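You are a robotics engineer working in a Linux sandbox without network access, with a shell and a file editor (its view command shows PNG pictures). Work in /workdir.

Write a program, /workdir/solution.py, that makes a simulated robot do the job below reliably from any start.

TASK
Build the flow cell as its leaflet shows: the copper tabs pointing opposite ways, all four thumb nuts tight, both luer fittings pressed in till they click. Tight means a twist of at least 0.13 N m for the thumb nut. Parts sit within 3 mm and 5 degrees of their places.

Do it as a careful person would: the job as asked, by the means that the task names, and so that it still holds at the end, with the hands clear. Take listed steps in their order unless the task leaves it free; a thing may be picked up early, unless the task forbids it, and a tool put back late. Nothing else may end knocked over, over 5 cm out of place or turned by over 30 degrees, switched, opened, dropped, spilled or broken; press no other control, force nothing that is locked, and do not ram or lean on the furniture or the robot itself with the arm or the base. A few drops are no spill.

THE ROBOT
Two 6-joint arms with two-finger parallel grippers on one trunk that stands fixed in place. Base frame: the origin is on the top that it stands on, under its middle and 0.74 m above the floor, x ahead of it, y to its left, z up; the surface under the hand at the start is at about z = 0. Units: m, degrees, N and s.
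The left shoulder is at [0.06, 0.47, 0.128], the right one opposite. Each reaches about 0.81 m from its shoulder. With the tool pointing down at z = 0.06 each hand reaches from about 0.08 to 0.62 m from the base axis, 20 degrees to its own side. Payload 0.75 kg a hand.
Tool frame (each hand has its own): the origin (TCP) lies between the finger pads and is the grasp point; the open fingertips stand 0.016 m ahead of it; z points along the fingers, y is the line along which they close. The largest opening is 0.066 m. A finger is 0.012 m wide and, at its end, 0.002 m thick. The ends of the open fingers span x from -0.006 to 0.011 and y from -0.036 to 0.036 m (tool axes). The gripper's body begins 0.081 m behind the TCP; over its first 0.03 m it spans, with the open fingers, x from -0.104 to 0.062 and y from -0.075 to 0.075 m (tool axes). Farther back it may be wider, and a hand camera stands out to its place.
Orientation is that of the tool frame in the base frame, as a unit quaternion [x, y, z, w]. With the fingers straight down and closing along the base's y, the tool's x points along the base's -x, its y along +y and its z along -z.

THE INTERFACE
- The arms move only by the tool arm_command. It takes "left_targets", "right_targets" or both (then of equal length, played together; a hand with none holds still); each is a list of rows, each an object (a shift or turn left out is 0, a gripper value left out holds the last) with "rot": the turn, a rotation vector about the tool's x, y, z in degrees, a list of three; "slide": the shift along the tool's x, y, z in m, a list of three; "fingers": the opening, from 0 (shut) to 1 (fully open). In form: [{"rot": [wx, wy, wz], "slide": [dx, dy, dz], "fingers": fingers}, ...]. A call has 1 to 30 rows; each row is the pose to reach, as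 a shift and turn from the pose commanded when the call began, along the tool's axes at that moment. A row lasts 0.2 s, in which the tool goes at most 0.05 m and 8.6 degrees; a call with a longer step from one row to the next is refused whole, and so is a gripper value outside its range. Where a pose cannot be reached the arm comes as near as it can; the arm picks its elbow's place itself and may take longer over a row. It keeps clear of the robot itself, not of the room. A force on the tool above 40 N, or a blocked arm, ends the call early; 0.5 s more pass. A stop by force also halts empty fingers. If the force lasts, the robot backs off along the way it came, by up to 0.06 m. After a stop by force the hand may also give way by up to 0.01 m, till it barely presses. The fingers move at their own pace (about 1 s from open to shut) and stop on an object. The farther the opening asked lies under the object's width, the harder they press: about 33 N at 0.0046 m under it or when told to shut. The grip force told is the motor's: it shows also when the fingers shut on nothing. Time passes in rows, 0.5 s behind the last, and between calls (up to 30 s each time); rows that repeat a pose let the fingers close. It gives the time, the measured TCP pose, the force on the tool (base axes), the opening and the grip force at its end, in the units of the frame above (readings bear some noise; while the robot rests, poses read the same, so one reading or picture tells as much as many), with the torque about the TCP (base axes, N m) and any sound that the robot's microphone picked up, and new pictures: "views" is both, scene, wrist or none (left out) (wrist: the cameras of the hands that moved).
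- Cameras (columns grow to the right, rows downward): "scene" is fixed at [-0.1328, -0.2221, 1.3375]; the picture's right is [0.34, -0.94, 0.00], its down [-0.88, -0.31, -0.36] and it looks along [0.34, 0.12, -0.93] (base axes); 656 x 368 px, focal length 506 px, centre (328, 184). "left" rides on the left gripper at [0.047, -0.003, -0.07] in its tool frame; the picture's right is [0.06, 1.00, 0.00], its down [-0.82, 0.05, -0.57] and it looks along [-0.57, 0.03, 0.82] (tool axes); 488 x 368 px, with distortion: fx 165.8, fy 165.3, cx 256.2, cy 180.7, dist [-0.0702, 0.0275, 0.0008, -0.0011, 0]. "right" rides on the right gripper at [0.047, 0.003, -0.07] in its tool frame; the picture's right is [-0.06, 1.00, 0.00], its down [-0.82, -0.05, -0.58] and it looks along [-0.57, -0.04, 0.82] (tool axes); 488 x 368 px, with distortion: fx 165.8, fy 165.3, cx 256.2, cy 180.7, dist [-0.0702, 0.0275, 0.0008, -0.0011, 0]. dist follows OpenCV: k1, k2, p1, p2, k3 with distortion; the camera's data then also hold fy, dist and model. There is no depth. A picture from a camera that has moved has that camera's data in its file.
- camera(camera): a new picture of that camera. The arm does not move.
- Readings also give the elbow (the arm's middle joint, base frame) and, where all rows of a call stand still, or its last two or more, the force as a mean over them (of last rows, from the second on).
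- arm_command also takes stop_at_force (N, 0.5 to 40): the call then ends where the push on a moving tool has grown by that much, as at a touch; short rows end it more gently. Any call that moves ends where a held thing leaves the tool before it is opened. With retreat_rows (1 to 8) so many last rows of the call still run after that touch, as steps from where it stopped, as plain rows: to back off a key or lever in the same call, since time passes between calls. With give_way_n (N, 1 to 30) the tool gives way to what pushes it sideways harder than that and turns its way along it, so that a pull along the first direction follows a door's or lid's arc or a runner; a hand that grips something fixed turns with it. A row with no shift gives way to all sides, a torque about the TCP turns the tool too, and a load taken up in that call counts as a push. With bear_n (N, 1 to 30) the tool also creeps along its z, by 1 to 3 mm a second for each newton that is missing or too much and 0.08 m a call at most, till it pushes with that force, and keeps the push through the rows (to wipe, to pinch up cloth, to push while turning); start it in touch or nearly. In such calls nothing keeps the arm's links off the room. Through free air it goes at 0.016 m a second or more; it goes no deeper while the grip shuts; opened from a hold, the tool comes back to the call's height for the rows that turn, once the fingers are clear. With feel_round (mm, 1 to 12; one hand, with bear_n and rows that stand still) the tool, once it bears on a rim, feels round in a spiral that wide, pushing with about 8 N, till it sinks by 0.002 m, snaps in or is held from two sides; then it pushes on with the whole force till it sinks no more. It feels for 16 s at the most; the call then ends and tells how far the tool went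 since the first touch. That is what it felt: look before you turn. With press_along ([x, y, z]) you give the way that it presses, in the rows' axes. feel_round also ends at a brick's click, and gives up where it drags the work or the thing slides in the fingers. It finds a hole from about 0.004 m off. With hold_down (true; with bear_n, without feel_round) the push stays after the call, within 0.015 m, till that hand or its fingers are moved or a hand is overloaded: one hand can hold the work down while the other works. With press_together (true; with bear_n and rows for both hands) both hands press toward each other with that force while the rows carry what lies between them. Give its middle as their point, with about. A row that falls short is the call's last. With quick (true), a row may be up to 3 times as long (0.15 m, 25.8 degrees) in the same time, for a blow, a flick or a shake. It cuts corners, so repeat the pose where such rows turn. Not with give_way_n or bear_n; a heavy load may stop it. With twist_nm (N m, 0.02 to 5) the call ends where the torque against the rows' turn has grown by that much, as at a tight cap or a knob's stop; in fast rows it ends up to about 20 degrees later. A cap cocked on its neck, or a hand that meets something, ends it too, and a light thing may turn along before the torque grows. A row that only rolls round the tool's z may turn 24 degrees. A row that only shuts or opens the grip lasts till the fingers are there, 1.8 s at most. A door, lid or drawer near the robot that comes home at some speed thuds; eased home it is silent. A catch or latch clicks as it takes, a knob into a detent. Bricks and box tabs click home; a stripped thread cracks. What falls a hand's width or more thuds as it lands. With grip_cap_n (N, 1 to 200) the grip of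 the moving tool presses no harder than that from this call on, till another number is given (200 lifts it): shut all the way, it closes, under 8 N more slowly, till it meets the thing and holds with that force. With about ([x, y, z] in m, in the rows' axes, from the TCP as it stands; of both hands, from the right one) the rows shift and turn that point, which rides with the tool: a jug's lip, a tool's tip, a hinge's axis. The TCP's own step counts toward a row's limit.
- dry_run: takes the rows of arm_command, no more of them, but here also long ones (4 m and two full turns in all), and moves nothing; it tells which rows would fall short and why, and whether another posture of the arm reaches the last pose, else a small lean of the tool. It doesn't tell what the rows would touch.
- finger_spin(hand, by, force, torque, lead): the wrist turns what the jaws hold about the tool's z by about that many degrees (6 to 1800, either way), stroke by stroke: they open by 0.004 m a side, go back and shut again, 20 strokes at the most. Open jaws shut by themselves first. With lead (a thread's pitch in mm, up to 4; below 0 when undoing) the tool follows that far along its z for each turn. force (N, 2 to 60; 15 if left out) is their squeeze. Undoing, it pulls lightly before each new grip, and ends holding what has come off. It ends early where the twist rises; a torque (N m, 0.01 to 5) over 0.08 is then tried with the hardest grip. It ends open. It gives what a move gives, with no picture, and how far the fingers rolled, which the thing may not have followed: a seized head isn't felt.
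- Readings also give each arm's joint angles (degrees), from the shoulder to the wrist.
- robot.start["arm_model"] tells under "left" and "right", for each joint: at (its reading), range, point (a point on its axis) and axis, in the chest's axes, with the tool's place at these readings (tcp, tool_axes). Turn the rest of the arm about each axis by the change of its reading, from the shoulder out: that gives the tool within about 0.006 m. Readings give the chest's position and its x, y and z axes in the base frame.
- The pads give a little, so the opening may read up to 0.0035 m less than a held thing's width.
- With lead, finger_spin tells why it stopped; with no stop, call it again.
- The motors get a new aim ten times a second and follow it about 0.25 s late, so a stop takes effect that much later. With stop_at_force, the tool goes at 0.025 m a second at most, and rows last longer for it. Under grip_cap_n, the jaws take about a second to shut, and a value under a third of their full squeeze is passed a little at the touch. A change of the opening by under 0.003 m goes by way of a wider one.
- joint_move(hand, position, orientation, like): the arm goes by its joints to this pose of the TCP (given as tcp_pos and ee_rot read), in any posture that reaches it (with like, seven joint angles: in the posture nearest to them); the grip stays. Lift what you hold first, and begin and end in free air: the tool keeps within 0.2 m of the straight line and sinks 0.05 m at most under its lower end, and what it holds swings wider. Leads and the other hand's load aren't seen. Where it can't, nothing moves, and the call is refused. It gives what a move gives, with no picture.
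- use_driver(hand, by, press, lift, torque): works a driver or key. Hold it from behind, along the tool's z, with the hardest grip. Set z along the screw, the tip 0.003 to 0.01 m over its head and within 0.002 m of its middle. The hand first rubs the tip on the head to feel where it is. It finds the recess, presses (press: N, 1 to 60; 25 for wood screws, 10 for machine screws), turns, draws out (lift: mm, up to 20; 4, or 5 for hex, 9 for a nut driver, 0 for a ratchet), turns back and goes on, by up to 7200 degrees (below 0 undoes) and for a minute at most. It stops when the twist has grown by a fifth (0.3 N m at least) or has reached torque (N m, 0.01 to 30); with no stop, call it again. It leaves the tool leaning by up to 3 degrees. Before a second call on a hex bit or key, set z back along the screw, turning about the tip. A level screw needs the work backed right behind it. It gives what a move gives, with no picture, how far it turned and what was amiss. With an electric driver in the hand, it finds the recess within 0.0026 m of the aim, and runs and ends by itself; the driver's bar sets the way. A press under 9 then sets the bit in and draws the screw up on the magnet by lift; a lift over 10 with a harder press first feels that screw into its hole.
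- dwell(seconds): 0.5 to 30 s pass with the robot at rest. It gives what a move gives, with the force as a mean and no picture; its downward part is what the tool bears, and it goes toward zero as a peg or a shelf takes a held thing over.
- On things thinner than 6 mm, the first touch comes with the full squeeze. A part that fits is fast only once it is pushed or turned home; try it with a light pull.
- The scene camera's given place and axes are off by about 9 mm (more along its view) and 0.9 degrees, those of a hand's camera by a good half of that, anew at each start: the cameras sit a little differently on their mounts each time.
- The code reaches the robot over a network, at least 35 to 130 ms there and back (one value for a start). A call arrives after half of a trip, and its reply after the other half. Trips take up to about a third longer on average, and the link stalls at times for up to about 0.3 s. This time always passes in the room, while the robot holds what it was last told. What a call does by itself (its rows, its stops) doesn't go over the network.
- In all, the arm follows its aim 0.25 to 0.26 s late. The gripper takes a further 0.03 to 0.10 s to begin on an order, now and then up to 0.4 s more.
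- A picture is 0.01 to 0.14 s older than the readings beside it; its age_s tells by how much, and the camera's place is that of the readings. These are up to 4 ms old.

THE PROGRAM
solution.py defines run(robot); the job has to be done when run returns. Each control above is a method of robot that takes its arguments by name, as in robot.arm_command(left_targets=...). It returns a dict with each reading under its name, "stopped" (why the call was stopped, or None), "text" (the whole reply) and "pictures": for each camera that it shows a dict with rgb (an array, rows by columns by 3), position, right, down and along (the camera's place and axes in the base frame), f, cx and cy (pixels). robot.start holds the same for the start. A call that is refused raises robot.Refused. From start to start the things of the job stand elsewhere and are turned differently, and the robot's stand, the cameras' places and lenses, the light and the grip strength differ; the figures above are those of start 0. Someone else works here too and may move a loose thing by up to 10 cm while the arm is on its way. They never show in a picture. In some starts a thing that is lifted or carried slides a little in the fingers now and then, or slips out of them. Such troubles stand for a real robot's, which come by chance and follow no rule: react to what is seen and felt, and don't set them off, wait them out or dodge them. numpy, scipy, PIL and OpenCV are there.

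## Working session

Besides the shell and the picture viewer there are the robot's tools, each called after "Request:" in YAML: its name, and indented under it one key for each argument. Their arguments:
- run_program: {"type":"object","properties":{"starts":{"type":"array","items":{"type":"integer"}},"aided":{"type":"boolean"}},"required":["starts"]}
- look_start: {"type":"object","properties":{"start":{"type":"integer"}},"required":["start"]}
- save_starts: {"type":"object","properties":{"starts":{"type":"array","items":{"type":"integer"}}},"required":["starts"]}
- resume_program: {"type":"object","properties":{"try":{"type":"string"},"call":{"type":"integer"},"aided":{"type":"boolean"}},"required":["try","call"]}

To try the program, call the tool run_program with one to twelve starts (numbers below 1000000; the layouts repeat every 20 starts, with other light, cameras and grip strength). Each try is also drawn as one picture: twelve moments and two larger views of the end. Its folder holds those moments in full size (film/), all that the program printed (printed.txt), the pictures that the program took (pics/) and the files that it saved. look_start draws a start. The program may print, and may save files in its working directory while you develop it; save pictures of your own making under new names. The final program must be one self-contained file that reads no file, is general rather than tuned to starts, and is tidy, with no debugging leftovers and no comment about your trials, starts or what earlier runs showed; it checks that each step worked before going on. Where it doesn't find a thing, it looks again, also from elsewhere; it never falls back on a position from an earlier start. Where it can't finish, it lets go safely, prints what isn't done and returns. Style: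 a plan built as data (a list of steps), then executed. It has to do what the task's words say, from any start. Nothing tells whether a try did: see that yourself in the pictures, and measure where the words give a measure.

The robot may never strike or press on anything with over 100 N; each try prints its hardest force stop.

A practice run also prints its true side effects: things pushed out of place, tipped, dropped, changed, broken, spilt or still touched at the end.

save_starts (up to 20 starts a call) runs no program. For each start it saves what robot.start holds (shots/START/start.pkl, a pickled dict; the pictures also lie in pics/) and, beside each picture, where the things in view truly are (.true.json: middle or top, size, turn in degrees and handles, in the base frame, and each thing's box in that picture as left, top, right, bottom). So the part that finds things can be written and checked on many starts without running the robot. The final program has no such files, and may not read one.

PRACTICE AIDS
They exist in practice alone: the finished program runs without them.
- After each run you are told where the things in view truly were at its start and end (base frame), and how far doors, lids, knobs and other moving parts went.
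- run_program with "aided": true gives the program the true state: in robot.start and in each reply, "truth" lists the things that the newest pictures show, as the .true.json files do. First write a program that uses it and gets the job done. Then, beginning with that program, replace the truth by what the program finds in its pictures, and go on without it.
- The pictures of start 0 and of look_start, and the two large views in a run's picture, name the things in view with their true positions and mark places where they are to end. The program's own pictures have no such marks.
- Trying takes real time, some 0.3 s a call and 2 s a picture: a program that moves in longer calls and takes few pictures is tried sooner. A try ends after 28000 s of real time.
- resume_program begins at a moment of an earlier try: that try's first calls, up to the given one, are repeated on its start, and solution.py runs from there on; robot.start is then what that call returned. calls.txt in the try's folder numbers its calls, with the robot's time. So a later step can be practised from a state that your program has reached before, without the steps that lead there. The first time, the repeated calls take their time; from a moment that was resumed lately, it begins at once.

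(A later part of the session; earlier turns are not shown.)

```bash
cd /workdir; cat src/d_arm.py
```

```text
# ---------------------------------------------------------------- arms

LIVE_JOINTS = [0, 1, 3, 4, 5, 6]
UPPER_ARM, FOREARM, HAND, ELBOW_KINK = 0.306, 0.300, 0.200, np.radians(11.3)
LONGEST_REACH, SIDE_ROOM, PEDESTAL_RADIUS = 0.599, 0.09, 0.1
CROSSBAR = np.array([(x, y, z) for x in (-30, 30) for y in (-75, 75) for z in (-81, -140)]) * MM
FRICTION = np.radians([0.3, 0.55, 0.42, 0.15, 0.1, 0.33])
MISREAD = np.diag(np.radians([0.8, 0.6, 0.8, 2, 2, 3.5]) ** 2)
CARRY_HEIGHT = 0.135
LOOSELY = spread_of((8, 8, 0.7), (0.3, 0.3, 4))
ON_TABLE_OR_MAT = spread_of((8, 8, 2.5), (0.3, 0.3, 6))
NUDGED = spread_of((2, 2, 0.2), (0.1, 0.1, 1))


class Chain:
    """The kinematics of one arm."""

    def __init__(self, model, chest):
        self.rest = np.radians(model["at"])[LIVE_JOINTS]
        self.limits = np.radians(model["range"])[LIVE_JOINTS]
        self.points = np.array(model["point"])[LIVE_JOINTS] + chest
        self.axes = unit(np.array(model["axis"])[LIVE_JOINTS])
        axes = Rotation.from_matrix(np.array(model["tool_axes"]).T).as_matrix()
        self.tool = frame(model["tcp"] + chest, axes)
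        self.shoulder, self.side_room = self.points[1], SIDE_ROOM

    def forward(self, joints):
        """The tool's pose and its Jacobian."""
        pose, axes, points = np.eye(4), [], []
        for axis, point, angle in zip(self.axes, self.points, joints - self.rest):
            axes.append(pose[:3, :3] @ axis)
            points.append(apply(pose, point))
            turn = cv2.Rodrigues(axis * angle)[0]
            pose = pose @ frame(point - turn @ point, turn)
        pose = pose @ self.tool
        return pose, np.vstack([np.cross(axes, pose[:3, 3] - points).T, np.transpose(axes)])

    def solve(self, pose, joints=None):
        """The joint angles for a pose, starting from the given ones."""
        joints = self.guess(pose) if joints is None else joints
        for _ in range(15):
            here, jacobian = self.forward(joints)
            turn = Rotation.from_matrix(pose[:3, :3] @ here[:3, :3].T).as_rotvec()
            miss = np.r_[pose[:3, 3] - here[:3, 3], turn]
            if np.abs(miss).max() < 1e-5:
                break
            step = np.linalg.solve(jacobian.T @ jacobian + 1e-6 * np.eye(6), jacobian.T @ miss)
            joints = joints + step / max(1.0, np.abs(step).max() / 0.4)
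        return joints

    def wrist(self, pose):
        """From the shoulder to the wrist."""
        return pose[:3, 3] - HAND * pose[:3, 2] - self.shoulder

    def bearing(self, pose):
        x, y, _ = self.wrist(pose)
        return np.degrees(np.arctan2(y, x))

    def guess(self, pose):
        wrist = self.wrist(pose)
        span = np.clip(np.linalg.norm(wrist), 0.1, LONGEST_REACH)
        spread = np.arccos(span / (UPPER_ARM + FOREARM))
        slope = np.arctan2(np.hypot(*wrist[:2]), wrist[2])
        sense, bearing = self.axes[0, 2], self.bearing(pose)
        return np.array([sense * np.radians(bearing), slope - spread - ELBOW_KINK,
                         2 * spread + ELBOW_KINK, 0, np.pi - slope - spread,
                         sense * np.radians(wrap(bearing - heading(pose)))])

    def overhang(self, pose):
        """How far the wrist or the upper arm stands out to the robot's side, where a wall may be."""
        wrist = self.wrist(pose)[:2] * np.sign(self.shoulder[1])
        return max(wrist[1] + 0.03, UPPER_ARM * np.sin(self.guess(pose)[1]) * unit(wrist)[1])

    def leeway(self, pose):
        """How far the crossbar of the hand keeps from the arm's own pedestal."""
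        ends = apply(pose, CROSSBAR) - self.shoulder
        ends[:, 2] = np.maximum(ends[:, 2], 0)
        return np.linalg.norm(ends, axis=1).min() - PEDESTAL_RADIUS

    def reckon_with(self, part):
        """Takes it that there is room for the wrist over a part that has been seen."""
        outward = (part.pose[1, 3] - self.shoulder[1]) * np.sign(self.shoulder[1])
        self.side_room = max(self.side_room, outward + 0.06)

    def tucked(self, pose, *needed):
        """The pose, shifted inward till the arm has room, or stands out no more than at a needed pose."""
        room = max([self.side_room, *map(self.overhang, needed)])
        while self.overhang(pose) > room:
            pose = frame((0, -2 * MM * np.sign(self.shoulder[1]), 0)) @ pose
        return pose

    def within_reach(self, pose):
        """The pose, shifted along the table to where the arm can work."""
        wrist = self.wrist(pose)
        farthest = np.sqrt(max(LONGEST_REACH ** 2 - wrist[2] ** 2, 0.04))
        radius = np.hypot(*wrist[:2])
        shift = (np.clip(radius, 0.14, farthest) - radius) * unit(wrist[:2])
        return frame((*shift, 0)) @ pose

    def strain(self, pose):
        """Zero for a comfortable pose, one and more at the ends of reach or of a joint's range."""
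        stretch = (np.linalg.norm(self.wrist(pose)) - 0.55) / (LONGEST_REACH - 0.55)
        if stretch >= 1:
            return stretch
        joints = self.solve(pose)
        room = np.minimum(joints - self.limits[:, 0], self.limits[:, 1] - joints).min()
        return max(0.0, stretch, (25 - np.degrees(room)) / 15, (30 - np.degrees(joints[4])) / 15,
                   (0.19 - np.hypot(*self.wrist(pose)[:2])) / 0.05, (0.03 - self.leeway(pose)) / 0.02,
                   (self.overhang(pose) - self.side_room + 0.03) / 0.06)


class Arm:
    """One arm and its camera.

    The motors read the joints wrongly by steady offsets and the camera sits off its stated
    place. Both errors are learnt from what the camera sees (a Kalman filter), so that all
    poses given to and taken from this class are true ones.
    """

    def __init__(self, robot, side):
        self.robot, self.side = robot, side
        start = robot.start
        self.chain = Chain(start["arm_model"][side], np.array(start["chest position"]))
        self.offsets, self.sag, self.sense = np.zeros(6), np.zeros(6), np.zeros(6)
        self.sounds, self.idle, self.adrift = "", 0.0, False
        self.take(start)
        self.aim = self.read
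        self.mount = inverse(self.read) @ View(start["pictures"][side]).pose
        self.doubt = np.zeros((18, 18))
        self.doubt[:6, :6] = MISREAD
        self.doubt[6:12, 6:12] = spread_of(5, 0.4)
        self.seen_from = self.joints
        self.load = self.hold = None

    # ---- state

    def take(self, reply):
        side = self.side
        turn = Rotation.from_quat(reply[side + "_ee_rot"]).as_matrix()
        self.read = frame(reply[side + "_tcp_pos"], turn)
        self.joints = self.chain.solve(self.read, np.radians(reply[side + "_joint angles"])[LIVE_JOINTS])
        self.opening, self.push = reply[side + "_grip_width"], reply[side + "_wrist_force"][2]
        self.torque = -np.dot(reply[side + "_torque"], turn[:, 2])
        self.sounds += reply.get("heard") or ""
        self.reply = reply

    @property
    def pose(self):
        return self.chain.forward(self.joints + self.offsets)[0]

    def upright(self, place, rolled=0.0):
        """The pose that points straight down at a place, with the wrist rolled by so much."""
        return pointing_down(place, self.chain.bearing(pointing_down(place)) - rolled)

    def joints_for(self, pose, near=None):
        near = self.joints if near is None else near
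        return self.chain.solve(pose, near + self.offsets) - self.offsets

    def aim_for(self, joints, sense):
        """The command under which joints that move the given ways get to these angles."""
        return self.chain.forward(joints + self.sag + sense * FRICTION)[0]

    # ---- motion

    def send(self, aims, opening=None, **options):
        """Plays commanded poses, a row each; tells whether they ran to their end."""
        self.sense = np.zeros(6)
        for first in range(0, len(aims), 20):
            rows = []
            for aim in aims[first:first + 20]:
                step = untwist(inverse(self.aim) @ aim)
                rows.append({"slide": step[:3].tolist(), "rot": np.degrees(step[3:]).tolist()})
                if opening is not None:
                    rows[-1]["fingers"] = float(np.clip(opening / FULL_OPENING, 0, 1))
            self.take(self.robot.arm_command(**{self.side + "_targets": rows}, **options))
            self.aim = self.read if self.reply["stopped"] else aim
            if not self.reply["stopped"] and "out of reach" in self.reply["text"]:
                self.guess_aim()
            if self.load and self.opening < width_of(self.load.kind) - 6 * MM:
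                part, self.load = self.load, None
                log("   DROP", part.kind, "from", xyz(part.pose), "at", xyz(self.pose), self.reply.get("heard"), self.reply["stopped"])  #dev
                raise Dropped(f"the {part.kind} slipped out of the fingers")
            if self.reply["stopped"]:
                return False
        return True

    def guess_aim(self):
        """After rows that fell short, the robot aims at about where the tool has got to."""
        guess, self.adrift = self.aim_for(self.joints, 0), True
        if np.linalg.norm(guess[:3, 3] - self.aim[:3, 3]) > 5 * MM:
            self.aim = guess

    def follow(self, poses, opening=None, free=True, **options):
        """Goes through true poses, leading each joint by its friction."""
        path = [self.joints]
        for pose in poses:
            path.append(self.joints_for(self.chain.within_reach(pose), path[-1]))
        sense, aims = self.sense, [self.aim]
        for before, joints in zip(path, path[1:]):
            moving = np.abs(path[-1] - path[0]) + np.abs(joints - before) > np.radians(0.15)
            sense = np.where(moving & (joints != before), np.sign(joints - before), sense)
            aims += in_rows(aims[-1], self.aim_for(joints, sense))
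        done = self.send(aims[1:] + aims[-1:], opening, **options)
        if done:
            self.sense = sense
            if free:
                gain = 0.5 * (np.abs(path[-1] - path[max(len(path) - 4, 0)]) > np.radians(1))
                self.sag = np.clip(self.sag + gain * (path[-1] - self.joints), -0.03, 0.03)
        return done

    def glide(self, goal, step=0.02, **options):
        """A straight move."""
        here = self.pose
        way = untwist(inverse(here) @ goal)
        count = int(max(np.linalg.norm(way[:3]) / step, np.linalg.norm(way[3:]) / 0.12)) + 1
        shares = np.arange(1, count + 1) / count
        return self.follow([between(here, goal, share) for share in shares], **options)

    def jump(self, joints):
        """Moves by the joints; after that, the robot's aim is known exactly."""
        goal, self.adrift = self.chain.forward(joints)[0], False
        self.take(self.robot.joint_move(hand=self.side, position=goal[:3, 3].tolist(),
                                        orientation=Rotation.from_matrix(goal[:3, :3]).as_quat().tolist(),
                                        like=np.insert(np.degrees(joints), 2, 0).tolist()))
        self.aim, self.sense = self.read if self.reply["stopped"] else goal, np.zeros(6)

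    def bend_elbow(self):
        """Draws the hand in by the joints, since a straight elbow may fold the wrong way along a line."""
        inward = -0.05 * unit(self.chain.wrist(self.read)[:2])
        self.jump(self.chain.solve(frame((*inward, 0)) @ self.read))

    def travel(self, goal, opening=None):
        """Goes up to carrying height, across and down, turning the way the wrist allows."""
        if self.joints[2] < ELBOW_KINK + np.radians(7):
            self.bend_elbow()
        chain, here = self.chain, self.pose
        goal = chain.within_reach(goal)
        height = max(CARRY_HEIGHT, min(here[2, 3], goal[2, 3]))
        first, last = (raised(end, max(height - end[2, 3], 0)) for end in (here, goal))
        yaws = [chain.bearing(end) + wrap(heading(end) - chain.bearing(end)) for end in (first, last)]
        leans = [level((0, 0, 0), -yaw) @ frame(rotation=end[:3, :3])
                 for yaw, end in zip(yaws, (first, last))]
        turn = abs(yaws[1] - yaws[0]) + abs(lean(first) - lean(last))
        count = int(max(np.linalg.norm(last[:3, 3] - first[:3, 3]) / 0.035, turn / 7)) + 1
        poses = climb(here, first)
        for share in np.arange(1, count + 1) / count:
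            place = first[:3, 3] + share * (last[:3, 3] - first[:3, 3])
            poses.append(level(place, yaws[0] + share * (yaws[1] - yaws[0])) @ between(*leans, share))
        poses += poses[-1:] + climb(last, goal)
        arrived = self.follow([chain.tucked(pose, here, first, last, goal) for pose in poses], opening)
        if arrived and self.adrift:
            self.jump(self.joints + self.sag)
        return arrived

    def run_up(self, goal, beyond=0.0):
        """Draws back upward and eases down to a pose, so that all joints slide as they arrive.

        With beyond, it then goes on straight down by so much.
        """
        joints = self.joints_for(goal)
        rise = self.joints_for(raised(goal, 0.01), joints) - joints
        side = np.where(np.abs(rise) > np.radians(0.25), np.sign(rise), -self.sense + (self.sense == 0))
        back = rise + side * np.maximum(np.radians(0.6) - np.abs(rise), 0)
        path = [joints + share * back for share in (0.85, 0.7, 0.55, 0.4, 0.27, 0.15, 0.06, 0)]
        depths = np.linspace(0, beyond, int(beyond / 0.0015) + 2)[1:]
        path += [joints - rise * depth / 0.01 for depth in depths]
        aims = [self.aim]
        for step, sense in [(joints + back, side)] * 2 + [(step, -side) for step in path]:
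            aims += in_rows(aims[-1], self.aim_for(step, sense))
        done = self.send(aims[1:])
        self.sense = -side * done
        return joints

    def settle(self, goal, tolerance=0.7 * MM, tries=5):
        """Comes to rest at a pose, trying over again till it is close enough.

        The joints stick, so they cannot creep there; but a run-up ends much the same each time.
        """
        for attempt in range(tries):
            joints = self.run_up(goal)
            if self.reply["stopped"]:
                return False
            self.idle, miss = self.push, self.pose[:3, 3] - goal[:3, 3]
            gain = 0.9 if np.linalg.norm(miss) > 2.5 * MM else max(0.7 / (1 + attempt / 2), 0.35)
            self.sag = np.clip(self.sag + gain * (joints - self.joints), -0.03, 0.03)
            log("   settle", attempt, miss * 1000, round(wrap(heading(self.pose) - heading(goal)), 1))  #dev
            if np.hypot(*miss[:2]) < tolerance and abs(miss[2]) < 2 * MM:
                return True
        return False

    def sink(self, height, push):
        """Goes on down to a height, or till the tool bears harder by push than when it settled."""
        left = self.pose[2, 3] - height + 6 * MM
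        while self.push < self.idle + push and left > 0 and self.pose[2, 3] > height + 1.5 * MM:
            way, sense = min(self.pose[2, 3] - height, 4 * MM), self.sense
            if not self.send([raised(self.aim, -way * share) for share in (0.33, 0.66, 1, 1)]):
                return
            self.sense, left = sense, left - way

    def fingers(self, opening):
        sense = self.sense
        self.send([self.aim], opening)
        self.sense = sense

    @property
    def rolled(self):
        """The last joint's angle in degrees, counted round the tool's z."""
        return np.degrees(self.joints[5]) * np.sign(self.chain.axes[5] @ self.chain.tool[:3, 2])

    def roll(self, by, step=23, **options):
        """Turns the tool round its z."""
        count = int(np.ceil(abs(by) / step))
        return self.send([self.aim @ level((0, 0, 0), by * (i + 1) / count) for i in range(count)], **options)

    def wring(self):
        """Turns the tool on a little, and tells the torque that it takes."""
        self.roll(6, 2)
        return self.torque

    # ---- sight

    def look(self):
        """A picture from the hand, with the fingers and the load marked as being in the way."""
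        view = View(self.robot.camera(camera=self.side)["pictures"][self.side])
        view.pose = self.pose @ self.mount
        for outline in finger_outlines(self.opening):
            view.block_out(apply(inverse(self.mount), outline))
        if self.load:
            self.study_load(view)
        self.drift()
        return view

    def study_load(self, view):
        """Measures how the load sits in the fingers, and marks it as being in the way."""
        shape, pose = self.load.outline, inverse(self.mount) @ self.hold
        if self.load.kind in PLATES:
            fit = view.fit(pose, shape, spread_of(1, 3))
        else:
            fit = view.fit(pose, shape, spread_of(0.25, 0.3), (2, 1.5, 1.5))
        if fit.support < 0.75:
            wide = view.grope(pose, shape, spread_of((3, 1, 3), (2, 6, 1)))
            log("   grope", round(fit.support, 2), round(wide.support, 2))  #dev
            fit = wide if wide.support > fit.support + 0.1 else fit
        log("   load", round(fit.support, 2), round(fit.shown, 2), show(inverse(self.hold) @ self.mount @ fit.pose))  #dev
        if fit.support > 0.55:
            self.hold = self.mount @ fit.pose
        view.cover(self.pose @ self.hold, self.load.boxes())

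    def find_mount(self, views):
        """Learns where the camera sits from the fingers in its pictures: (view, opening) pairs."""
        line = np.arange(-21, 21.1, 1.5) * MM
        shifts = np.stack(np.meshgrid(line, line, line), -1).reshape(-1, 3)
        scores = sum(view.silhouette(inverse(self.mount), finger_edges(opening)[::2], shifts)
                     for view, opening in views)
        for _ in range(8):
            shift = shifts[scores.argmax()]
            scores[np.linalg.norm(shifts - shift, axis=1) < 3 * MM] = -np.inf
            tool, spread, support = inverse(self.mount @ frame(shift)), spread_of(3, 0.3), 1.0
            for view, opening in views:
                fit = view.fit(tool, lambda eye: finger_edges(opening), spread)
                tool, spread = fit.pose, np.linalg.inv(np.linalg.inv(spread) + fit.information)
                support = min(support, fit.support)
            log("   mount", _, round(support, 2))  #dev
            if support > 0.75:
                self.mount = inverse(tool)
                self.doubt[6:12, 6:12] = spread_of(0.4, 0.3)
                return True
        return False

    def expect(self, spread):
        """Begins to watch another part, whose pose is known with the covariance spread."""
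        self.doubt[12:, :] = self.doubt[:, 12:] = 0
        self.doubt[12:, 12:] = spread

    def waver(self):
        """Trusts what was learnt less, as the watched part didn't show where it should."""
        self.doubt[:6, :6] += MISREAD / 2
        self.doubt[12:, 12:] += 4 * NUDGED

    def sensitivity(self, pose):
        """How a part's pose before the camera changes with each quantity that is learnt."""
        tool, jacobian = self.chain.forward(self.joints + self.offsets)
        camera = tool @ self.mount
        axes = np.c_[jacobian[3:], np.zeros((3, 3)), camera[:3, :3]]
        shifts = np.c_[jacobian[:3], camera[:3, :3], np.zeros((3, 3))]
        pivots = np.array([tool[:3, 3]] * 6 + [camera[:3, 3]] * 6)
        shifts = shifts + np.cross(axes.T, pose[:3, 3] - pivots).T
        back = pose[:3, :3].T
        return np.c_[-np.vstack([back @ shifts, back @ axes]), np.eye(6)]

    def drift(self):
        """Lets the offsets grow less certain with the way that the joints have gone."""
        way = np.abs(self.joints - self.seen_from)
        way = np.minimum(way + 0.2 * way.sum(), 1.0)
        self.doubt[:6, :6] += np.diag((np.radians(0.02) + 0.003 * way) ** 2)
        self.seen_from = self.joints

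    def behold(self, view, part, pose, least=0.7):
        """Searches a picture for the watched part round a pose; tells whether it shows plainly.

        The less of it is in sight, the better that has to fit.
        """
        slope = self.sensitivity(pose)
        fit = view.grope(inverse(view.pose) @ pose, part.edges, slope @ self.doubt @ slope.T)
        if fit.support < max(least, 1.2 - 0.8 * fit.shown):
            log("   NOT SEEN", part.kind, round(fit.support, 2), round(fit.shown, 2))  #dev
            return False
        self.learn(view, part, pose, fit)
        if part.kind == "copper" and view.tab_is_opposite(fit.pose):
            part.pose = part.pose @ level((0, 0, 0), 180)
            self.expect(LOOSELY)
            log("   TAB FLIPPED")  #dev
        return True

    def glimpse(self, view, part):
        """Learns what it can from the little that may show of a part, which may have been nudged.

        Tells whether the picture leaves it credible that the part is there.
        """
        slope = self.sensitivity(part.pose)
        for _ in range(2):
            fit = view.grope(inverse(view.pose) @ part.pose, part.edges, slope @ self.doubt @ slope.T, 700)
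            if fit.support > 0.75 or fit.shown < 0.1:
                break
            self.doubt[12:, 12:] += NUDGED
        if fit.support > 0.65:
            self.learn(view, part, part.pose, fit)
        if fit.support <= 0.65: log("   NOT SEEN glimpse", part.kind, round(fit.support, 2), round(fit.shown, 2))  #dev
        return fit.support > 0.55 or fit.shown < 0.1

    def learn(self, view, part, pose, fit):
        """Updates the calibration and the watched part's pose from a fit that began at pose."""
        slope = self.sensitivity(pose)
        spread = slope @ self.doubt @ slope.T
        gain = self.doubt @ slope.T @ np.linalg.inv(spread)
        change = gain @ untwist(inverse(pose) @ view.pose @ fit.pose)
        left = np.linalg.inv(np.linalg.inv(spread) + fit.information)
        self.doubt = self.doubt - gain @ (spread - left) @ gain.T
        self.offsets = self.offsets + change[:6]
        log("   learn", part.kind, round(fit.support, 2), round(fit.shown, 2), "innov", show(inverse(pose) @ view.pose @ fit.pose), "offs", np.degrees(self.offsets), "sd", np.sqrt(np.diag(left))[:3] * 1e3)  #dev
        self.mount = self.mount @ twist(change[6:12])
        view.pose = self.pose @ self.mount
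        part.pose = view.pose @ fit.pose
        log("      ->", xyz(part.pose))  #dev


def in_rows(start, goal):
    """Splits a commanded step into rows that are short enough."""
    way = untwist(inverse(start) @ goal)
    count = int(max(np.linalg.norm(way[:3]) / 0.047, np.degrees(np.linalg.norm(way[3:])) / 8.2)) + 1
    return [between(start, goal, (i + 1) / count) for i in range(count)]


def climb(start, goal):
    count = int(np.ceil(abs(goal[2, 3] - start[2, 3]) / 0.025))
    return [between(start, goal, (i + 1) / count) for i in range(count)]
```

```bash
cd /workdir; cat src/a_head.py; cat src/c_view.py
```

```text
"""Builds the flow cell of the leaflet with two soft arms, guided by their hand cameras.

Lengths are in metres and poses are 4 x 4 matrices in the base frame. The frame of a
part lies in the middle of its underside, with x along its long side.
"""
from dataclasses import dataclass, field
from functools import cached_property
from itertools import islice

import cv2
import numpy as np
from scipy.signal import detrend
from scipy.spatial.transform import Rotation

MM = 0.001


class Trouble(Exception):
    """A step did not work out as it should."""


class Dropped(Trouble):
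    """The part has left the fingers."""


class Missing(Trouble):
    """The part that the step before has fitted is not there."""


# ---------------------------------------------------------------- geometry

def frame(position=(0, 0, 0), rotation=None):
    pose = np.eye(4)
    pose[:3, 3] = position
    if rotation is not None:
        pose[:3, :3] = rotation
    return pose


def twist(step):
    """The pose given by a shift and a rotation vector."""
    return frame(step[:3], cv2.Rodrigues(np.array(step[3:], float))[0])


def untwist(pose):
    return np.r_[pose[:3, 3], Rotation.from_matrix(pose[:3, :3]).as_rotvec()]


def level(position, yaw=0.0):
    """An upright pose, turned by yaw degrees."""
    return twist([*position, 0, 0, np.radians(yaw)])


def pointing_down(position, yaw=0.0, tilt=0.0):
    """A tool pose; with tilt, the fingers point forward and the camera comes lower."""
    return level(position, yaw) @ twist([0, 0, 0, 0, np.radians(180 - tilt), 0])


def inverse(pose):
    return frame(-pose[:3, :3].T @ pose[:3, 3], pose[:3, :3].T)


def apply(pose, points):
    return np.asarray(points) @ pose[:3, :3].T + pose[:3, 3]


def raised(pose, height):
    return frame((0, 0, height)) @ pose


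def at_height(pose, z):
    return raised(pose, z - pose[2, 3])


def heading(pose):
    """The yaw of a part or of the tool in degrees, read off its y axis."""
    return np.degrees(np.arctan2(-pose[0, 1], pose[1, 1]))


def lean(pose):
    """The angle between a pose's z axis and the vertical, in degrees."""
    return np.degrees(np.arccos(np.clip(pose[2, 2], -1, 1)))


def tilt_of(tool):
    """How far the fingers point forward from straight down, in degrees."""
    x, _, z = (level((0, 0, 0), -heading(tool)) @ tool)[:3, 2]
    return np.degrees(np.arctan2(x, -z))


def wrap(angle, period=360):
    return (angle + period / 2) % period - period / 2


def apart(a, b):
    """The distance between two poses along the table."""
    return np.hypot(*(a[:2, 3] - b[:2, 3]))


def between(a, b, share):
    return a @ twist(untwist(inverse(a) @ b) * share)


def unit(vectors):
    return vectors / (np.linalg.norm(vectors, axis=-1, keepdims=True) + 1e-12)


def ramp(value, low, high):
    """Zero at low, one at high."""
    return np.clip((value - low) / (high - low), 0, 1)


# ---------------------------------------------------------------- pictures

FAINT, PLAIN = 0.25, 0.5


@dataclass
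class Fit:
    """Where a shape lies before a camera, the share of it in sight, and the share borne out."""
    pose: np.ndarray
    information: np.ndarray
    shown: float
    support: float


class View:
    """One picture with its lens, and what stands in the way in it."""

    def __init__(self, picture):
        self.rgb = np.asarray(picture["rgb"])[..., :3]
        self.image = cv2.GaussianBlur(self.rgb.astype(np.float32), (0, 0), 0.6)
        axes = np.column_stack([picture["right"], picture["down"], picture["along"]])
        self.pose = frame(picture["position"], Rotation.from_matrix(axes).as_matrix())
        self.focal = np.array([picture["f"], picture.get("fy", picture["f"])])
        self.centre = np.array([picture["cx"], picture["cy"]])
        self.lens = np.array(picture.get("dist", np.zeros(5)), float)
        self.clear = np.zeros(self.rgb.shape[:2], np.float32)
        self.clear[3:-3, 3:-3] = 1
        self.covers = []

    def pixels(self, points):
        """Projects points that are given in the camera's frame."""
        depth = np.maximum(points[..., 2], 0.1 * np.abs(points[..., :2]).max(-1) + 1e-4)
        x, y = points[..., 0] / depth, points[..., 1] / depth
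        k1, k2, p1, p2, k3 = self.lens
        r = x * x + y * y
        gain = 1 + r * (k1 + r * (k2 + r * k3))
        bent = [x * gain + 2 * p1 * x * y + p2 * (r + 2 * x * x),
                y * gain + 2 * p2 * x * y + p1 * (r + 2 * y * y)]
        return np.stack(bent, -1) * self.focal + self.centre

    @staticmethod
    def lookup(image, pixels, how=cv2.INTER_LINEAR):
        pixels = np.clip(pixels, -100, 2000).astype(np.float32)
        return cv2.remap(image, pixels[..., 0], pixels[..., 1], how)

    def block_out(self, outline):
        """Marks a polygon, given in the camera's frame, as hiding what is behind it."""
        rim = np.vstack([np.linspace(a, b, 6) for a, b in zip(outline, np.roll(outline, -1, 0))])
        cv2.fillPoly(self.clear, [np.clip(self.pixels(rim), -3000, 3000).astype(np.int32)], 0)

    def cover(self, pose, boxes, margin=0.0):
        """Marks boxes, given in the frame of a pose, as hiding what is in and behind them."""
        self.covers += [(inverse(self.pose) @ pose @ middle, half + margin) for middle, half in boxes]

    def shows(self, points):
        """Which of the points, in the camera's frame, are in plain sight."""
        flat = points.reshape(-1, 3)
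        seen = self.lookup(self.clear, self.pixels(points)).ravel() > 0.99
        for pose, half in self.covers:
            seen &= ~hidden(flat, np.zeros(3), pose, half)
        return seen.reshape(points.shape[:-1])

    def trace(self, pose, edges, reach):
        """Looks across each edge sample for the picture's edge: its place, normal and clarity."""
        pixels = self.pixels(apply(pose, edges[:, :3]))
        along = unit(self.pixels(apply(pose, edges[:, :3] + 1e-4 * edges[:, 3:6])) - pixels)
        normal = np.c_[along[:, 1], -along[:, 0]]
        steps = np.arange(-reach - 1, reach + 1.01, 0.5)
        profile = self.lookup(self.image, pixels[:, None] + steps[:, None] * normal[:, None],
                              cv2.INTER_CUBIC)
        change = profile[:, 2:] - profile[:, :-2]
        grey = change.mean(2)
        slope = np.sqrt(grey ** 2 + 4 * change.var(2)) * (grey * edges[:, 7:] <= 0)
        peak = (slope[:, 1:-1] >= slope[:, :-2]) & (slope[:, 1:-1] > slope[:, 2:])
        merit = peak * np.sqrt(slope[:, 1:-1]) * np.exp(-0.5 * (steps[2:-2] / reach) ** 2)
        rows, best = np.arange(len(edges)), merit.argmax(1) + 1
        before, at, after = (slope[rows, best + i] for i in (-1, 0, 1))
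        shift = np.clip(0.25 * (before - after) / np.minimum(before - 2 * at + after, -1e-6), -1, 1)
        contrast = at / (profile[rows, best + 1].mean(1) + 40)
        clarity = np.clip((contrast - 0.015) / 0.035, 0, 1) * peak.any(1)
        return pixels + (steps[best + 1] + shift)[:, None] * normal, normal, clarity

    def fit(self, pose, shape, spread, reaches=(5, 4, 3, 2, 1.5), start=None):
        """Lays a shape's edges on the picture's, near a pose known with the covariance spread."""
        first, prior = pose, np.linalg.inv(spread)
        pose = pose if start is None else start
        nudges = [twist(step) for step in np.eye(6) * 1e-5]
        for reach in reaches:
            edges = shape(inverse(pose)[:3, 3])
            whole = edges[:, 6].sum()
            edges = edges[self.shows(apply(pose, edges[None, :, :3]))[0] & (edges[:, 6] > 0)]
            if len(edges) < 8:
                return Fit(first, np.zeros((6, 6)), 0.0, 0.0)
            found, normal, clarity = self.trace(pose, edges, reach)
            for width in (0.6, 0.35, 0.35):
                poses = [pose] + [pose @ nudge for nudge in nudges]
                pixels = self.pixels(np.stack([apply(each, edges[:, :3]) for each in poses]))
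                misses = ((pixels - found) * normal).sum(2)
                miss, slope = misses[0], (misses[1:] - misses[0]).T / 1e-5
                weight = edges[:, 6] * clarity / (1 + (miss / (width * reach)) ** 2) ** 2
                weight /= 0.2 + 0.004 * weight.sum()
                information = slope.T @ (slope * weight[:, None])
                pull = slope.T @ (weight * miss) + prior @ untwist(inverse(first) @ pose)
                pose = pose @ twist(-np.linalg.solve(information + prior, pull))
        support = np.average(clarity * (np.abs(miss) < 0.9), weights=edges[:, 6])
        return Fit(pose, information, edges[:, 6].sum() / whole, support)

    def grope(self, pose, shape, spread, samples=1500, count=4):
        """Like fit, for a first pose that may be far off: tries the best of many poses round it."""
        steps = 1.3 * np.random.default_rng(0).multivariate_normal(np.zeros(6), spread, samples)
        poses = np.array([pose @ twist(step) for step in steps])
        edges = shape(inverse(pose)[:3, 3])
        edges = edges[edges[:, 6] > 0.3]
        points = edges[:, :3] @ poses[:, :3, :3].transpose(0, 2, 1) + poses[:, None, :3, 3]
        pixels = self.pixels(points)
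        along = self.pixels(points + 1e-4 * edges[:, 3:6] @ poses[:, :3, :3].transpose(0, 2, 1))
        x, y = np.moveaxis(unit(along - pixels), -1, 0)
        field = self.lookup(cv2.GaussianBlur(edge_directions(self.image), (0, 0), 1.2), pixels)
        seen = self.lookup(self.clear, pixels)
        agreement = (field[..., 0] * (y * y - x * x) - field[..., 1] * 2 * x * y) * seen
        scores = agreement.sum(1) / (seen.sum(1) + 0.2 * len(edges))
        starts = [pose, *poses[np.argsort(-scores)[:count]]]

        def merit(fit):
            step = untwist(inverse(pose) @ fit.pose)
            return fit.support * np.sqrt(fit.shown) - 0.008 * step @ np.linalg.solve(spread, step)

        return max((self.fit(pose, shape, spread, start=start) for start in starts), key=merit)

    def tab_is_opposite(self, pose):
        """Whether a copper plate's tab shows at the other end than its pose has it."""
        here, there = (self.fit(end, lambda eye: tab_edges(), spread_of(0.3, 0.3), (2, 1.5))
                       for end in (pose, pose @ level((0, 0, 0), 180)))
        return (there.support - 0.5) * there.shown > (here.support - 0.5) * here.shown

    def shows_bore(self, pose):
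        """Whether a luer's upper end has a dark bore, as its barb has and its stem has not."""
        line = np.linspace(-1, 1, 7) * MM
        spots = np.stack(np.meshgrid(line, line, HEIGHT["luer"]), -1).reshape(1, -1, 3)
        middle, rim = (self.lookup(self.image[..., 0], self.pixels(apply(pose, points)))
                       for points in (spots, spots + circle((0, 0), 0, 1.5 * MM, 8)[:, None, :3]))
        log("   bore", (middle / np.sort(rim, 0)[1]).min())  #dev
        return (middle / np.sort(rim, 0)[1]).min() < 0.95

    def way_up(self, pose):
        """Which kind a standing nut is: the top of an upturned one is ringed by its boss."""
        rays = circle((0, 0), 0, MM, 24)[:, None, :3] * np.linspace(4.2, 8.4, 9)[:, None]
        pixels = self.pixels(apply(pose, rays + (0, 0, HEIGHT["nut"])))
        light = np.log(self.lookup(self.image, pixels, cv2.INTER_CUBIC).mean(2) + 20)
        ring = np.percentile(np.ptp(detrend(light), axis=1), 70)
        log("   ring", self.tag[0], round(ring, 3), round(np.linalg.norm(pose[:3, 3]), 3))  #dev
        return "upturned nut" if ring > 0.1 else "nut"

    def silhouette(self, pose, edges, shifts):
        """How well edges part a dark shape from a lighter ground, for each shift of the camera."""
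        points = apply(pose, edges[:, :3]) - shifts[:, None]
        pixels = self.pixels(points)
        along = unit(self.pixels(points + 1e-4 * edges[:, 3:6] @ pose[:3, :3].T) - pixels)
        aside = 2.5 * np.stack([-along[..., 1], along[..., 0]], -1)
        light = cv2.GaussianBlur(np.log(self.image.max(2) + 30), (0, 0), 1.2)
        contrast = self.lookup(light, pixels + aside) - self.lookup(light, pixels - aside)
        return np.clip(contrast, -1, 1).mean(1)

    @cached_property
    def tones(self):
        """Lightness, redness and yellowness as logarithms, against the picture's plain grey."""
        logs = np.log(self.image + 4)
        light = logs.mean(2)
        plain = (np.ptp(logs, axis=2) < 0.25) & (self.clear > 0)
        logs -= np.median(logs[plain & (light >= np.percentile(light[plain], 35))], 0)
        return np.dstack([logs.mean(2), logs[..., 0] - logs[..., 1], logs[..., 1] - logs[..., 2]])

    def paint(self, kind):
        """How well each pixel has the colour of a kind of part, from zero to one."""
        light, red, yellow = np.moveaxis(self.tones, -1, 0)
        strength = np.hypot(red, yellow)
        if kind not in HUES:
            dark = DARKNESS.get(kind)
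            shade = ramp(light, dark + 0.25, dark) if dark else ramp(light, -0.4, -0.1)
            return (shade * ramp(strength, 0.19, 0.1)).astype(np.float32)
        off = np.abs(wrap(np.degrees(np.arctan2(yellow, red)) - HUES[kind]))
        paint = ramp(off, 22, 11) * ramp(strength, 0.1, 0.3)
        glare = ramp(self.image[..., 0] / self.image[..., 0].max(), 0.93, 0.97) * ramp(light, 0.1, 0.2)
        return np.maximum(paint, 0.8 * glare * (kind in SHINY)).astype(np.float32)

    def shows_colour(self, pose, plate, below):
        """Whether the face of a plate has its own colour rather than that of what lies below it."""
        grid = np.dstack(np.meshgrid(np.linspace(-42, 42, 29), np.linspace(-18, 18, 13))) * MM
        grid = grid[inset(plate.kind, grid) > 2 * MM]
        points = apply(pose, np.insert(grid, 2, HEIGHT[plate.kind], 1)[None])
        lead = self.lookup(self.paint(plate.kind) - self.paint(below.kind), self.pixels(points))
        log("   colour", plate.kind, round(np.average(lead, weights=self.shows(points) + 1e-6), 2))  #dev
        return np.average(lead, weights=self.shows(points) + 1e-6) > 0.1

    def from_above(self, ground, z, size, grain):
        """Where a grid on the plane z of a frame lies in the picture, and where it is clear."""
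        x, y = np.meshgrid(*(np.arange(-half, half + 1) * grain for half in size))
        points = apply(inverse(self.pose) @ ground, np.dstack([x, y, np.full_like(x, z)]))
        return self.pixels(points), cv2.erode(self.shows(points).astype(np.float32), np.ones((3, 3)))

    def match(self, part, ground, span, grain, count):
        """The poses round ground at which a part's outline and colour match best: (score, pose)."""
        faces = part.faces()
        radius = max(np.hypot(*face[:, :2].T).max() for face in faces)
        margin = int((radius + 0.009) / grain) + 1
        size = np.round(np.broadcast_to(span, 2) / grain).astype(int)
        grids = [self.from_above(ground, face[0, 2], size + margin, grain) for face in faces]
        fields = [edge_directions(self.lookup(self.image, pixels)) * clear[..., None]
                  for pixels, clear in grids]
        paint = (self.lookup(self.paint(name_of(part.kind)), grids[0][0]) - 0.5) * grids[0][1]
        window = np.dstack(np.meshgrid(*[np.arange(-margin, margin + 1) * grain] * 2))
        symmetry = symmetry_of(part.kind)
        headings = int(np.radians(symmetry) * radius / (2.4 * grain)) + 1
        yaws = np.linspace(0, symmetry, headings, endpoint=False)
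        whole, scores = sum(len(face) for face in faces), []
        for yaw in yaws:
            turn, total, seen = level((0, 0, 0), yaw), 0, 0
            for face, directions, (_, clear) in zip(faces, fields, grids):
                column, row = (np.round(apply(turn, face[:, :3])[:, :2] / grain).astype(int) + margin).T
                x, y = apply(turn, face[:, 3:6])[:, :2].T
                stencil = np.zeros((*window.shape[:2], 3))
                np.add.at(stencil, (row, column), np.c_[y * y - x * x, -2 * x * y, x * x + y * y])
                total = total + correlate(directions, stencil[..., :2])
                seen = seen + correlate(clear, stencil[..., 2])
            colour = correlate(paint, colour_stencil(part.kind, window @ turn[:2, :2]))
            scores.append((total / np.maximum(0.75 * seen + 0.25 * whole, 0.5 * whole) + colour) / 2)
        best, turns, found = np.max(scores, 0), np.argmax(scores, 0), []
        for _ in range(count):
            row, column = np.unravel_index(best.argmax(), best.shape)
            place = (np.array([column, row]) - size) * grain
            found.append((best[row, column], ground @ level((*place, 0), yaws[turns[row, column]])))
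            cv2.circle(best, (int(column), int(row)), int(max(0.6 * radius, 0.02) / grain), -1, -1)
        return found

    def clutter(self, kind, pose):
        """How unlike bare ground the surroundings of a part are: near one in the leaflet's drawings."""
        pixels, clear = self.from_above(pose, 0.016, (48, 36), 1.7 * MM)
        depth = inset(kind, np.dstack(np.mgrid[-36:37, -48:49][::-1]) * 1.7 * MM)
        ring = (depth < -9 * MM) & (depth > -30 * MM) & (clear > 0)
        if not ring.any():
            return 1.0
        edges = np.linalg.norm(edge_directions(self.lookup(self.image, pixels)), axis=2)
        return ramp(np.median(edges[ring]), 0.03, 0.2)

    def recognise(self, kind, middle, span, grain):
        """The parts of a kind round a place, best first.

        Flat ones must outmatch all other kinds. Small ones are easily mistaken for something
        else, so they must match better.
        """
        found = []
        for rival in FLAT if kind in FLAT else [kind]:
            ground, small = level((*middle, REST_HEIGHT * (rival in FLAT))), rival not in PLATES
            for score, pose in self.match(Part(rival, ground), ground, span, grain * (1 - 0.45 * small), 6):
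                found.append(Part(rival, pose, score - (small and 0.15 + 0.3 * self.clutter(rival, pose))))
        kept = []
        for part in sorted(found, key=lambda part: -part.score):
            if kind in ROUND or all(apart(part.pose, other.pose) > 0.045 for other in kept):
                kept.append(part)
        return [part for part in kept if part.kind == kind and part.score > FAINT]

    def blob(self, part):
        """The pixel in the middle of a nut's or luer's colour."""
        point = apply(inverse(self.pose) @ part.pose, (0, 0, 10 * MM))
        middle, radius = self.pixels(point), self.focal[0] * 19 * MM / point[2]
        paint, grid = self.paint(name_of(part.kind)) * self.clear, np.indices(self.clear.shape)[::-1].T
        for _ in range(4):
            near = np.linalg.norm(grid - middle, axis=2) < radius
            middle = np.average(grid, (0, 1), paint.T * near + 1e-9)
        return middle

    def stances(self, part):
        """A nut or luer in each way that it may rest, scored by how well that fits the picture."""
        name, middle, found = name_of(part.kind), self.blob(part), []
        for kind in (name, *(kind for kind in TOPPLED if name_of(kind) == name)):
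            for yaw in range(0, symmetry_of(kind), 12):
                shape, pose = Part(kind, part.pose).edges, inverse(self.pose) @ level(part.pose[:3, 3], yaw)
                for _ in range(2):
                    outline = self.pixels(apply(pose, shape(inverse(pose)[:3, 3])[:, :3]))
                    moments = cv2.moments(cv2.convexHull(outline.astype(np.float32)))
                    miss = middle - np.array([moments["m10"], moments["m01"]]) / (moments["m00"] + 1e-9)
                    pose = frame((*(miss / self.focal * pose[2, 3]), 0)) @ pose
                fit = self.fit(pose, shape, spread_of(2, (0.3, 0.3, 4)), (3, 2, 1.5))
                found.append(Part(kind, self.pose @ fit.pose, fit.support))
        return found


def colour_stencil(kind, points):
    """Weights that ask for a part's colour inside its outline, and for none round it."""
    depth = inset(kind, points)
    inside, outside = 1.0 * (depth > 1.2 * MM), 1.0 * ((depth < -3 * MM) & (depth > -9 * MM))
    middle = 1 + 3 * (np.abs(points) < WINDOW).all(-1) * (kind in PLATES)
    return inside * middle / (inside * middle).sum() - outside * middle / (outside * middle).sum()


def correlate(image, stencil):
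    return cv2.matchTemplate(image.astype(np.float32), stencil.astype(np.float32), cv2.TM_CCORR)


def edge_directions(image):
    """For each pixel the doubled angle of the edge there, as a vector of length up to one."""
    grey = image.mean(2, keepdims=True)
    image = (grey + 2 * (image - grey)) / (cv2.blur(grey, (3, 3))[..., None] + 40)
    gx, gy = cv2.Sobel(image, -1, 1, 0) / 8, cv2.Sobel(image, -1, 0, 1) / 8
    xx, yy, xy = (gx * gx).mean(2), (gy * gy).mean(2), (gx * gy).mean(2)
    return cv2.GaussianBlur(np.dstack([xx - yy, 2 * xy]) / (xx + yy + 0.0008)[..., None], (0, 0), 0.7)


def spread_of(shifts, turns):
    """A covariance of poses from standard deviations in mm and degrees."""
    shifts, turns = np.broadcast_to(shifts, 3), np.broadcast_to(turns, 3)
    return np.diag(np.r_[shifts * MM, np.radians(turns)] ** 2)
```

```bash
cd /workdir; cat src/b_shapes.py | sed -n 1,130p; cat dev/tr.sh; cat dev/v1.py; cat dev/t43.py; cat dev/t45.py
```

```text
# ---------------------------------------------------------------- the parts' shapes

PLATE = np.array([45, 29]) * MM
WINDOW = np.array([22, 14]) * MM
FELT = np.array([21.1, 13.2]) * MM
SLAB = np.array([62, 46]) * MM
SLAB_TOP, FLOOR_TOP, ROD_TOP = 12 * MM, 24 * MM, 82 * MM
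RODS = np.array([(36, 21), (-36, -21), (36, -21), (-36, 21)]) * MM
PORTS = np.array([(13, 0), (-13, 0)]) * MM
REST_HEIGHT = 15 * MM
NUT_RADIUS = 10.2 * MM
LUER_RADIUS, LUER_STEM, LUER_SHOULDER = 6.2 * MM, 8 * MM, 23 * MM
HEIGHT = {"copper": 2 * MM, "graphite": 5 * MM, "gasket": 1.8 * MM, "frame": 8 * MM,
          "membrane": 1.5 * MM, "end plate": 10 * MM, "felt": 7 * MM, "nut": 16 * MM,
          "luer": 30 * MM, "lying luer": 2 * LUER_RADIUS, "leaning nut": 21 * MM,
          "lying nut": 2 * NUT_RADIUS, "upturned nut": 16 * MM}
PLATES = ("copper", "graphite", "gasket", "frame", "membrane", "end plate")
FLAT = (*PLATES, "felt")
STANDING_NUTS = ("nut", "upturned nut")
ROUND = (*STANDING_NUTS, "luer")
TWO_ENDED = ("copper", "leaning nut", "lying nut")
HUES = {"luer": -24, "gasket": 9, "copper": 38, "nut": 72, "membrane": 73}
DARKNESS = {"graphite": -0.4, "felt": -0.4, "cell": -0.75}
SHINY = ("copper", "nut")

# Nuts and luers as cylinders (radius, bottom, top), and the angles at which they rest when toppled.
PROFILES = {"nut": np.array([(6.2, 0, 5), (10.2, 5, 16)]) * MM,
            "luer": np.array([(2, 0.6, 8), (6.2, 8, 22.6), (2.1, 22.6, 30)]) * MM}
TOPPLED = {"lying luer": 90, "leaning nut": 50, "lying nut": 90, "upturned nut": 180}


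def name_of(kind):
    """What a part is, however it lies."""
    return kind.split()[-1] if kind in TOPPLED else kind


def width_of(kind):
    """How wide a part is between the fingers."""
    return 2 * {"nut": NUT_RADIUS, "luer": LUER_RADIUS, "felt": FELT[1]}.get(name_of(kind), PLATE[1])


def symmetry_of(kind):
    """By how many degrees a part has to be turned to look the same again."""
    return 1 if kind in ROUND else 360 if kind in TWO_ENDED else 180


def tipped(kind, angle=None):
    """The pose of a nut or luer that rests with its widest part over the origin, tipped toward minus x."""
    profile, angle = PROFILES[name_of(kind)], TOPPLED[kind] if angle is None else angle
    pose = twist([0, 0, 0, 0, -np.radians(angle), 0]) @ frame((0, 0, -profile[1, 1:].mean()))
    corners = [(-radius, 0, z) for radius, *ends in profile for z in ends]
    return raised(pose, -apply(pose, corners)[:, 2].min())


def segment(a, b, count, weight=1.0):
    """Edge samples along a line: rows of point, tangent, weight and polarity.

    The polarity is 1 where the picture must be darker on the left-hand side, else 0.
    """
    a, b = np.array(a, float), np.array(b, float)
    share = (np.arange(count)[:, None] + 0.5) / count
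    return np.c_[a + share * (b - a), np.tile((*unit(b - a), weight, 0), (count, 1))]


def circle(middle, z, radius, count, weight=1.0):
    angle = np.arange(count) * 2 * np.pi / count
    c, s = np.cos(angle), np.sin(angle)
    return np.c_[middle[0] + radius * c, middle[1] + radius * s, np.full(count, z),
                 -s, c, 0 * c, np.full(count, weight), 0 * c]


def weighted(edges, factor):
    return edges * (1, 1, 1, 1, 1, 1, factor, 1)


def placed(pose, edges):
    return np.c_[apply(pose, edges[:, :3]), edges[:, 3:6] @ pose[:3, :3].T, edges[:, 6:]]


def dark_inside(edges):
    return np.c_[edges[:, :7], np.ones(len(edges))]


def rectangle(half, z, weight=1.0, x=0.0):
    corners = np.array([(1, -1), (1, 1), (-1, 1), (-1, -1), (1, -1)]) * half + (x, 0)
    sides = []
    for a, b in zip(corners, corners[1:]):
        trim = 2.5 * MM * unit(b - a)
        count = int(np.linalg.norm(b - a) / (3 * MM))
        sides.append(segment((*(a + trim), z), (*(b - trim), z), count, weight))
    return np.vstack(sides)


def block(half, bottom, top, eye, aloft=False):
    """The edges of a block that show from the eye; a wall seen edge-on blurs its rim.

    The foot of a wall is lost in its shadow, unless the block is aloft.
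    """
    rim = rectangle(half, top)
    sight = eye - rim[:, :3]
    facing = sight[:, 0] * rim[:, 4] - sight[:, 1] * rim[:, 3]
    wall = (top - bottom) * facing / (sight ** 2).sum(1)
    if aloft:
        rim[wall > 0, 2] = bottom
        return rim
    rim[(wall > 0.003) & (wall < 0.018), 6] = 0.15
    return np.vstack([rim, rectangle(half, bottom, 0.2)[wall >= 0.018]])


def barrel(middle, radius, bottom, top, eye, count, weight=1.0):
    """The two outlines of an upright cylinder's wall."""
    sight = eye[:2] - middle
    near = min(radius / (np.linalg.norm(sight) + 1e-9), 1.0)
    toward = unit(sight)
    across = np.array([-toward[1], toward[0]]) * np.sqrt(1 - near ** 2)
    feet = [middle + radius * (near * toward + side * across) for side in (1, -1)]
    weight *= np.linalg.norm(sight) > max(1.5 * radius, 0.2 * abs(eye[2] - top))
    return np.vstack([segment((*foot, bottom), (*foot, top), count, weight) for foot in feet])


def near_arc(radius, z, eye, count, weight=1.0):
    """The part of a cylinder's rim that lies toward the eye."""
    rim = circle((0, 0), z, radius, count, weight)
    sight = unit(eye - rim[:, :3])
    return rim[(sight[:, :2] * rim[:, :2]).sum(1) > 0.15 * radius]


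def top_face(kind):
    """The edges on the upper side of a part."""
#!/bin/bash
# tr.sh RUN [from-pattern] [n] : compact trace
awk '/ camera /{n=$2; next} /^      ->|settle|SAVED/{next} /^   load/{l=" | load " $2 " " $3; next} /^   learn/{printf "%s learn %s %s %s %s%s\n", n,$2,$3,$4,$5,l; l=""; next} /NOT SEEN/{print n, $0 l; l=""; next} {print}' /workdir/runs/$1/trace.txt | tr -s ' ' | cut -c1-190
from util import *
run=sys.argv[1]; want=[int(x) for x in sys.argv[2].split(',')]
L={e[2].get('n',i):e for i,e in enumerate(load(run))}; ims=[]
for n in want:
    for c,p in dec(L[n][2]).get('pictures',{}).items(): ims.append(label(np.ascontiguousarray(p['rgb']),f'{n} {c}'))
sheet(ims,cols=int(sys.argv[3]) if len(sys.argv)>3 else 3)
from util import *
import ds,re
M=ds.module(); globals().update({k:v for k,v in vars(M).items() if not k.startswith('_') and k not in('load',)})
st=load('033_start303')[0][2]; ch=Chain(st['arm_model']['right'],np.array(st['chest position']))
last=None
for b,z,tilt,turn,T in pickle.load(open('/workdir/tmp/B.pkl','rb')):
    if (b,z,tilt)!=last: print(f'\n{b:4} {z:5} {tilt:2}:',end=''); last=(b,z,tilt)
    print(f' {ch.leeway(T)*1000:3.0f}/{ch.strain(T):.1f}',end='')
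class R: pass
b=restore(R(),'033_start303',142); b.tried=[]
part=[p for p in b.loose if p.kind=='membrane'][0]; arm=b.arms[0]; print()
for turn in(0,180):
  for tilt in(0,10,20,28,35):
    g=grip_on('membrane',turn,tilt)
    print(turn,tilt,'take',round(b.cost(arm,part.pose@g),2),round(arm.chain.leeway(part.pose@g)*1000),'give',[(round(awkwardness(arm,T),2),round(b.crowding(T),2)) for T in [b.cell.pose@level((0,0,b.cell.top()),w)@grip_on('membrane',0,tilt) for w in(0,180)]])
from util import *
run,a,b=sys.argv[1],int(sys.argv[2]),int(sys.argv[3]); keys=sys.argv[4].split(',')
for name,kw,r in load(run):
    if a<=r.get('n',0)<=b:
        side='left' if 'left_targets' in kw else 'right'
        if name=='camera':
            T=r['truth']['things'] if isinstance(r.get('truth'),dict) else r.get('truth') or []
            print(r['n'],'cam',kw['camera'],[(t['name'][:9],np.round(np.array(t['centre'])*1000).astype(int).tolist(),t['tilt']) for t in T if any(k in t['name'] for k in keys) and (t['centre'][2]>.04 or 'fra' not in t['name'])])
        else: print(r['n'],len(kw.get(side+'_targets',[])),np.round(np.array(r[side+'_tcp_pos'])*1000,1),r[side+'_wrist_force'],r[side+'_grip_width'],r.get('heard'),r['stopped'])
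```

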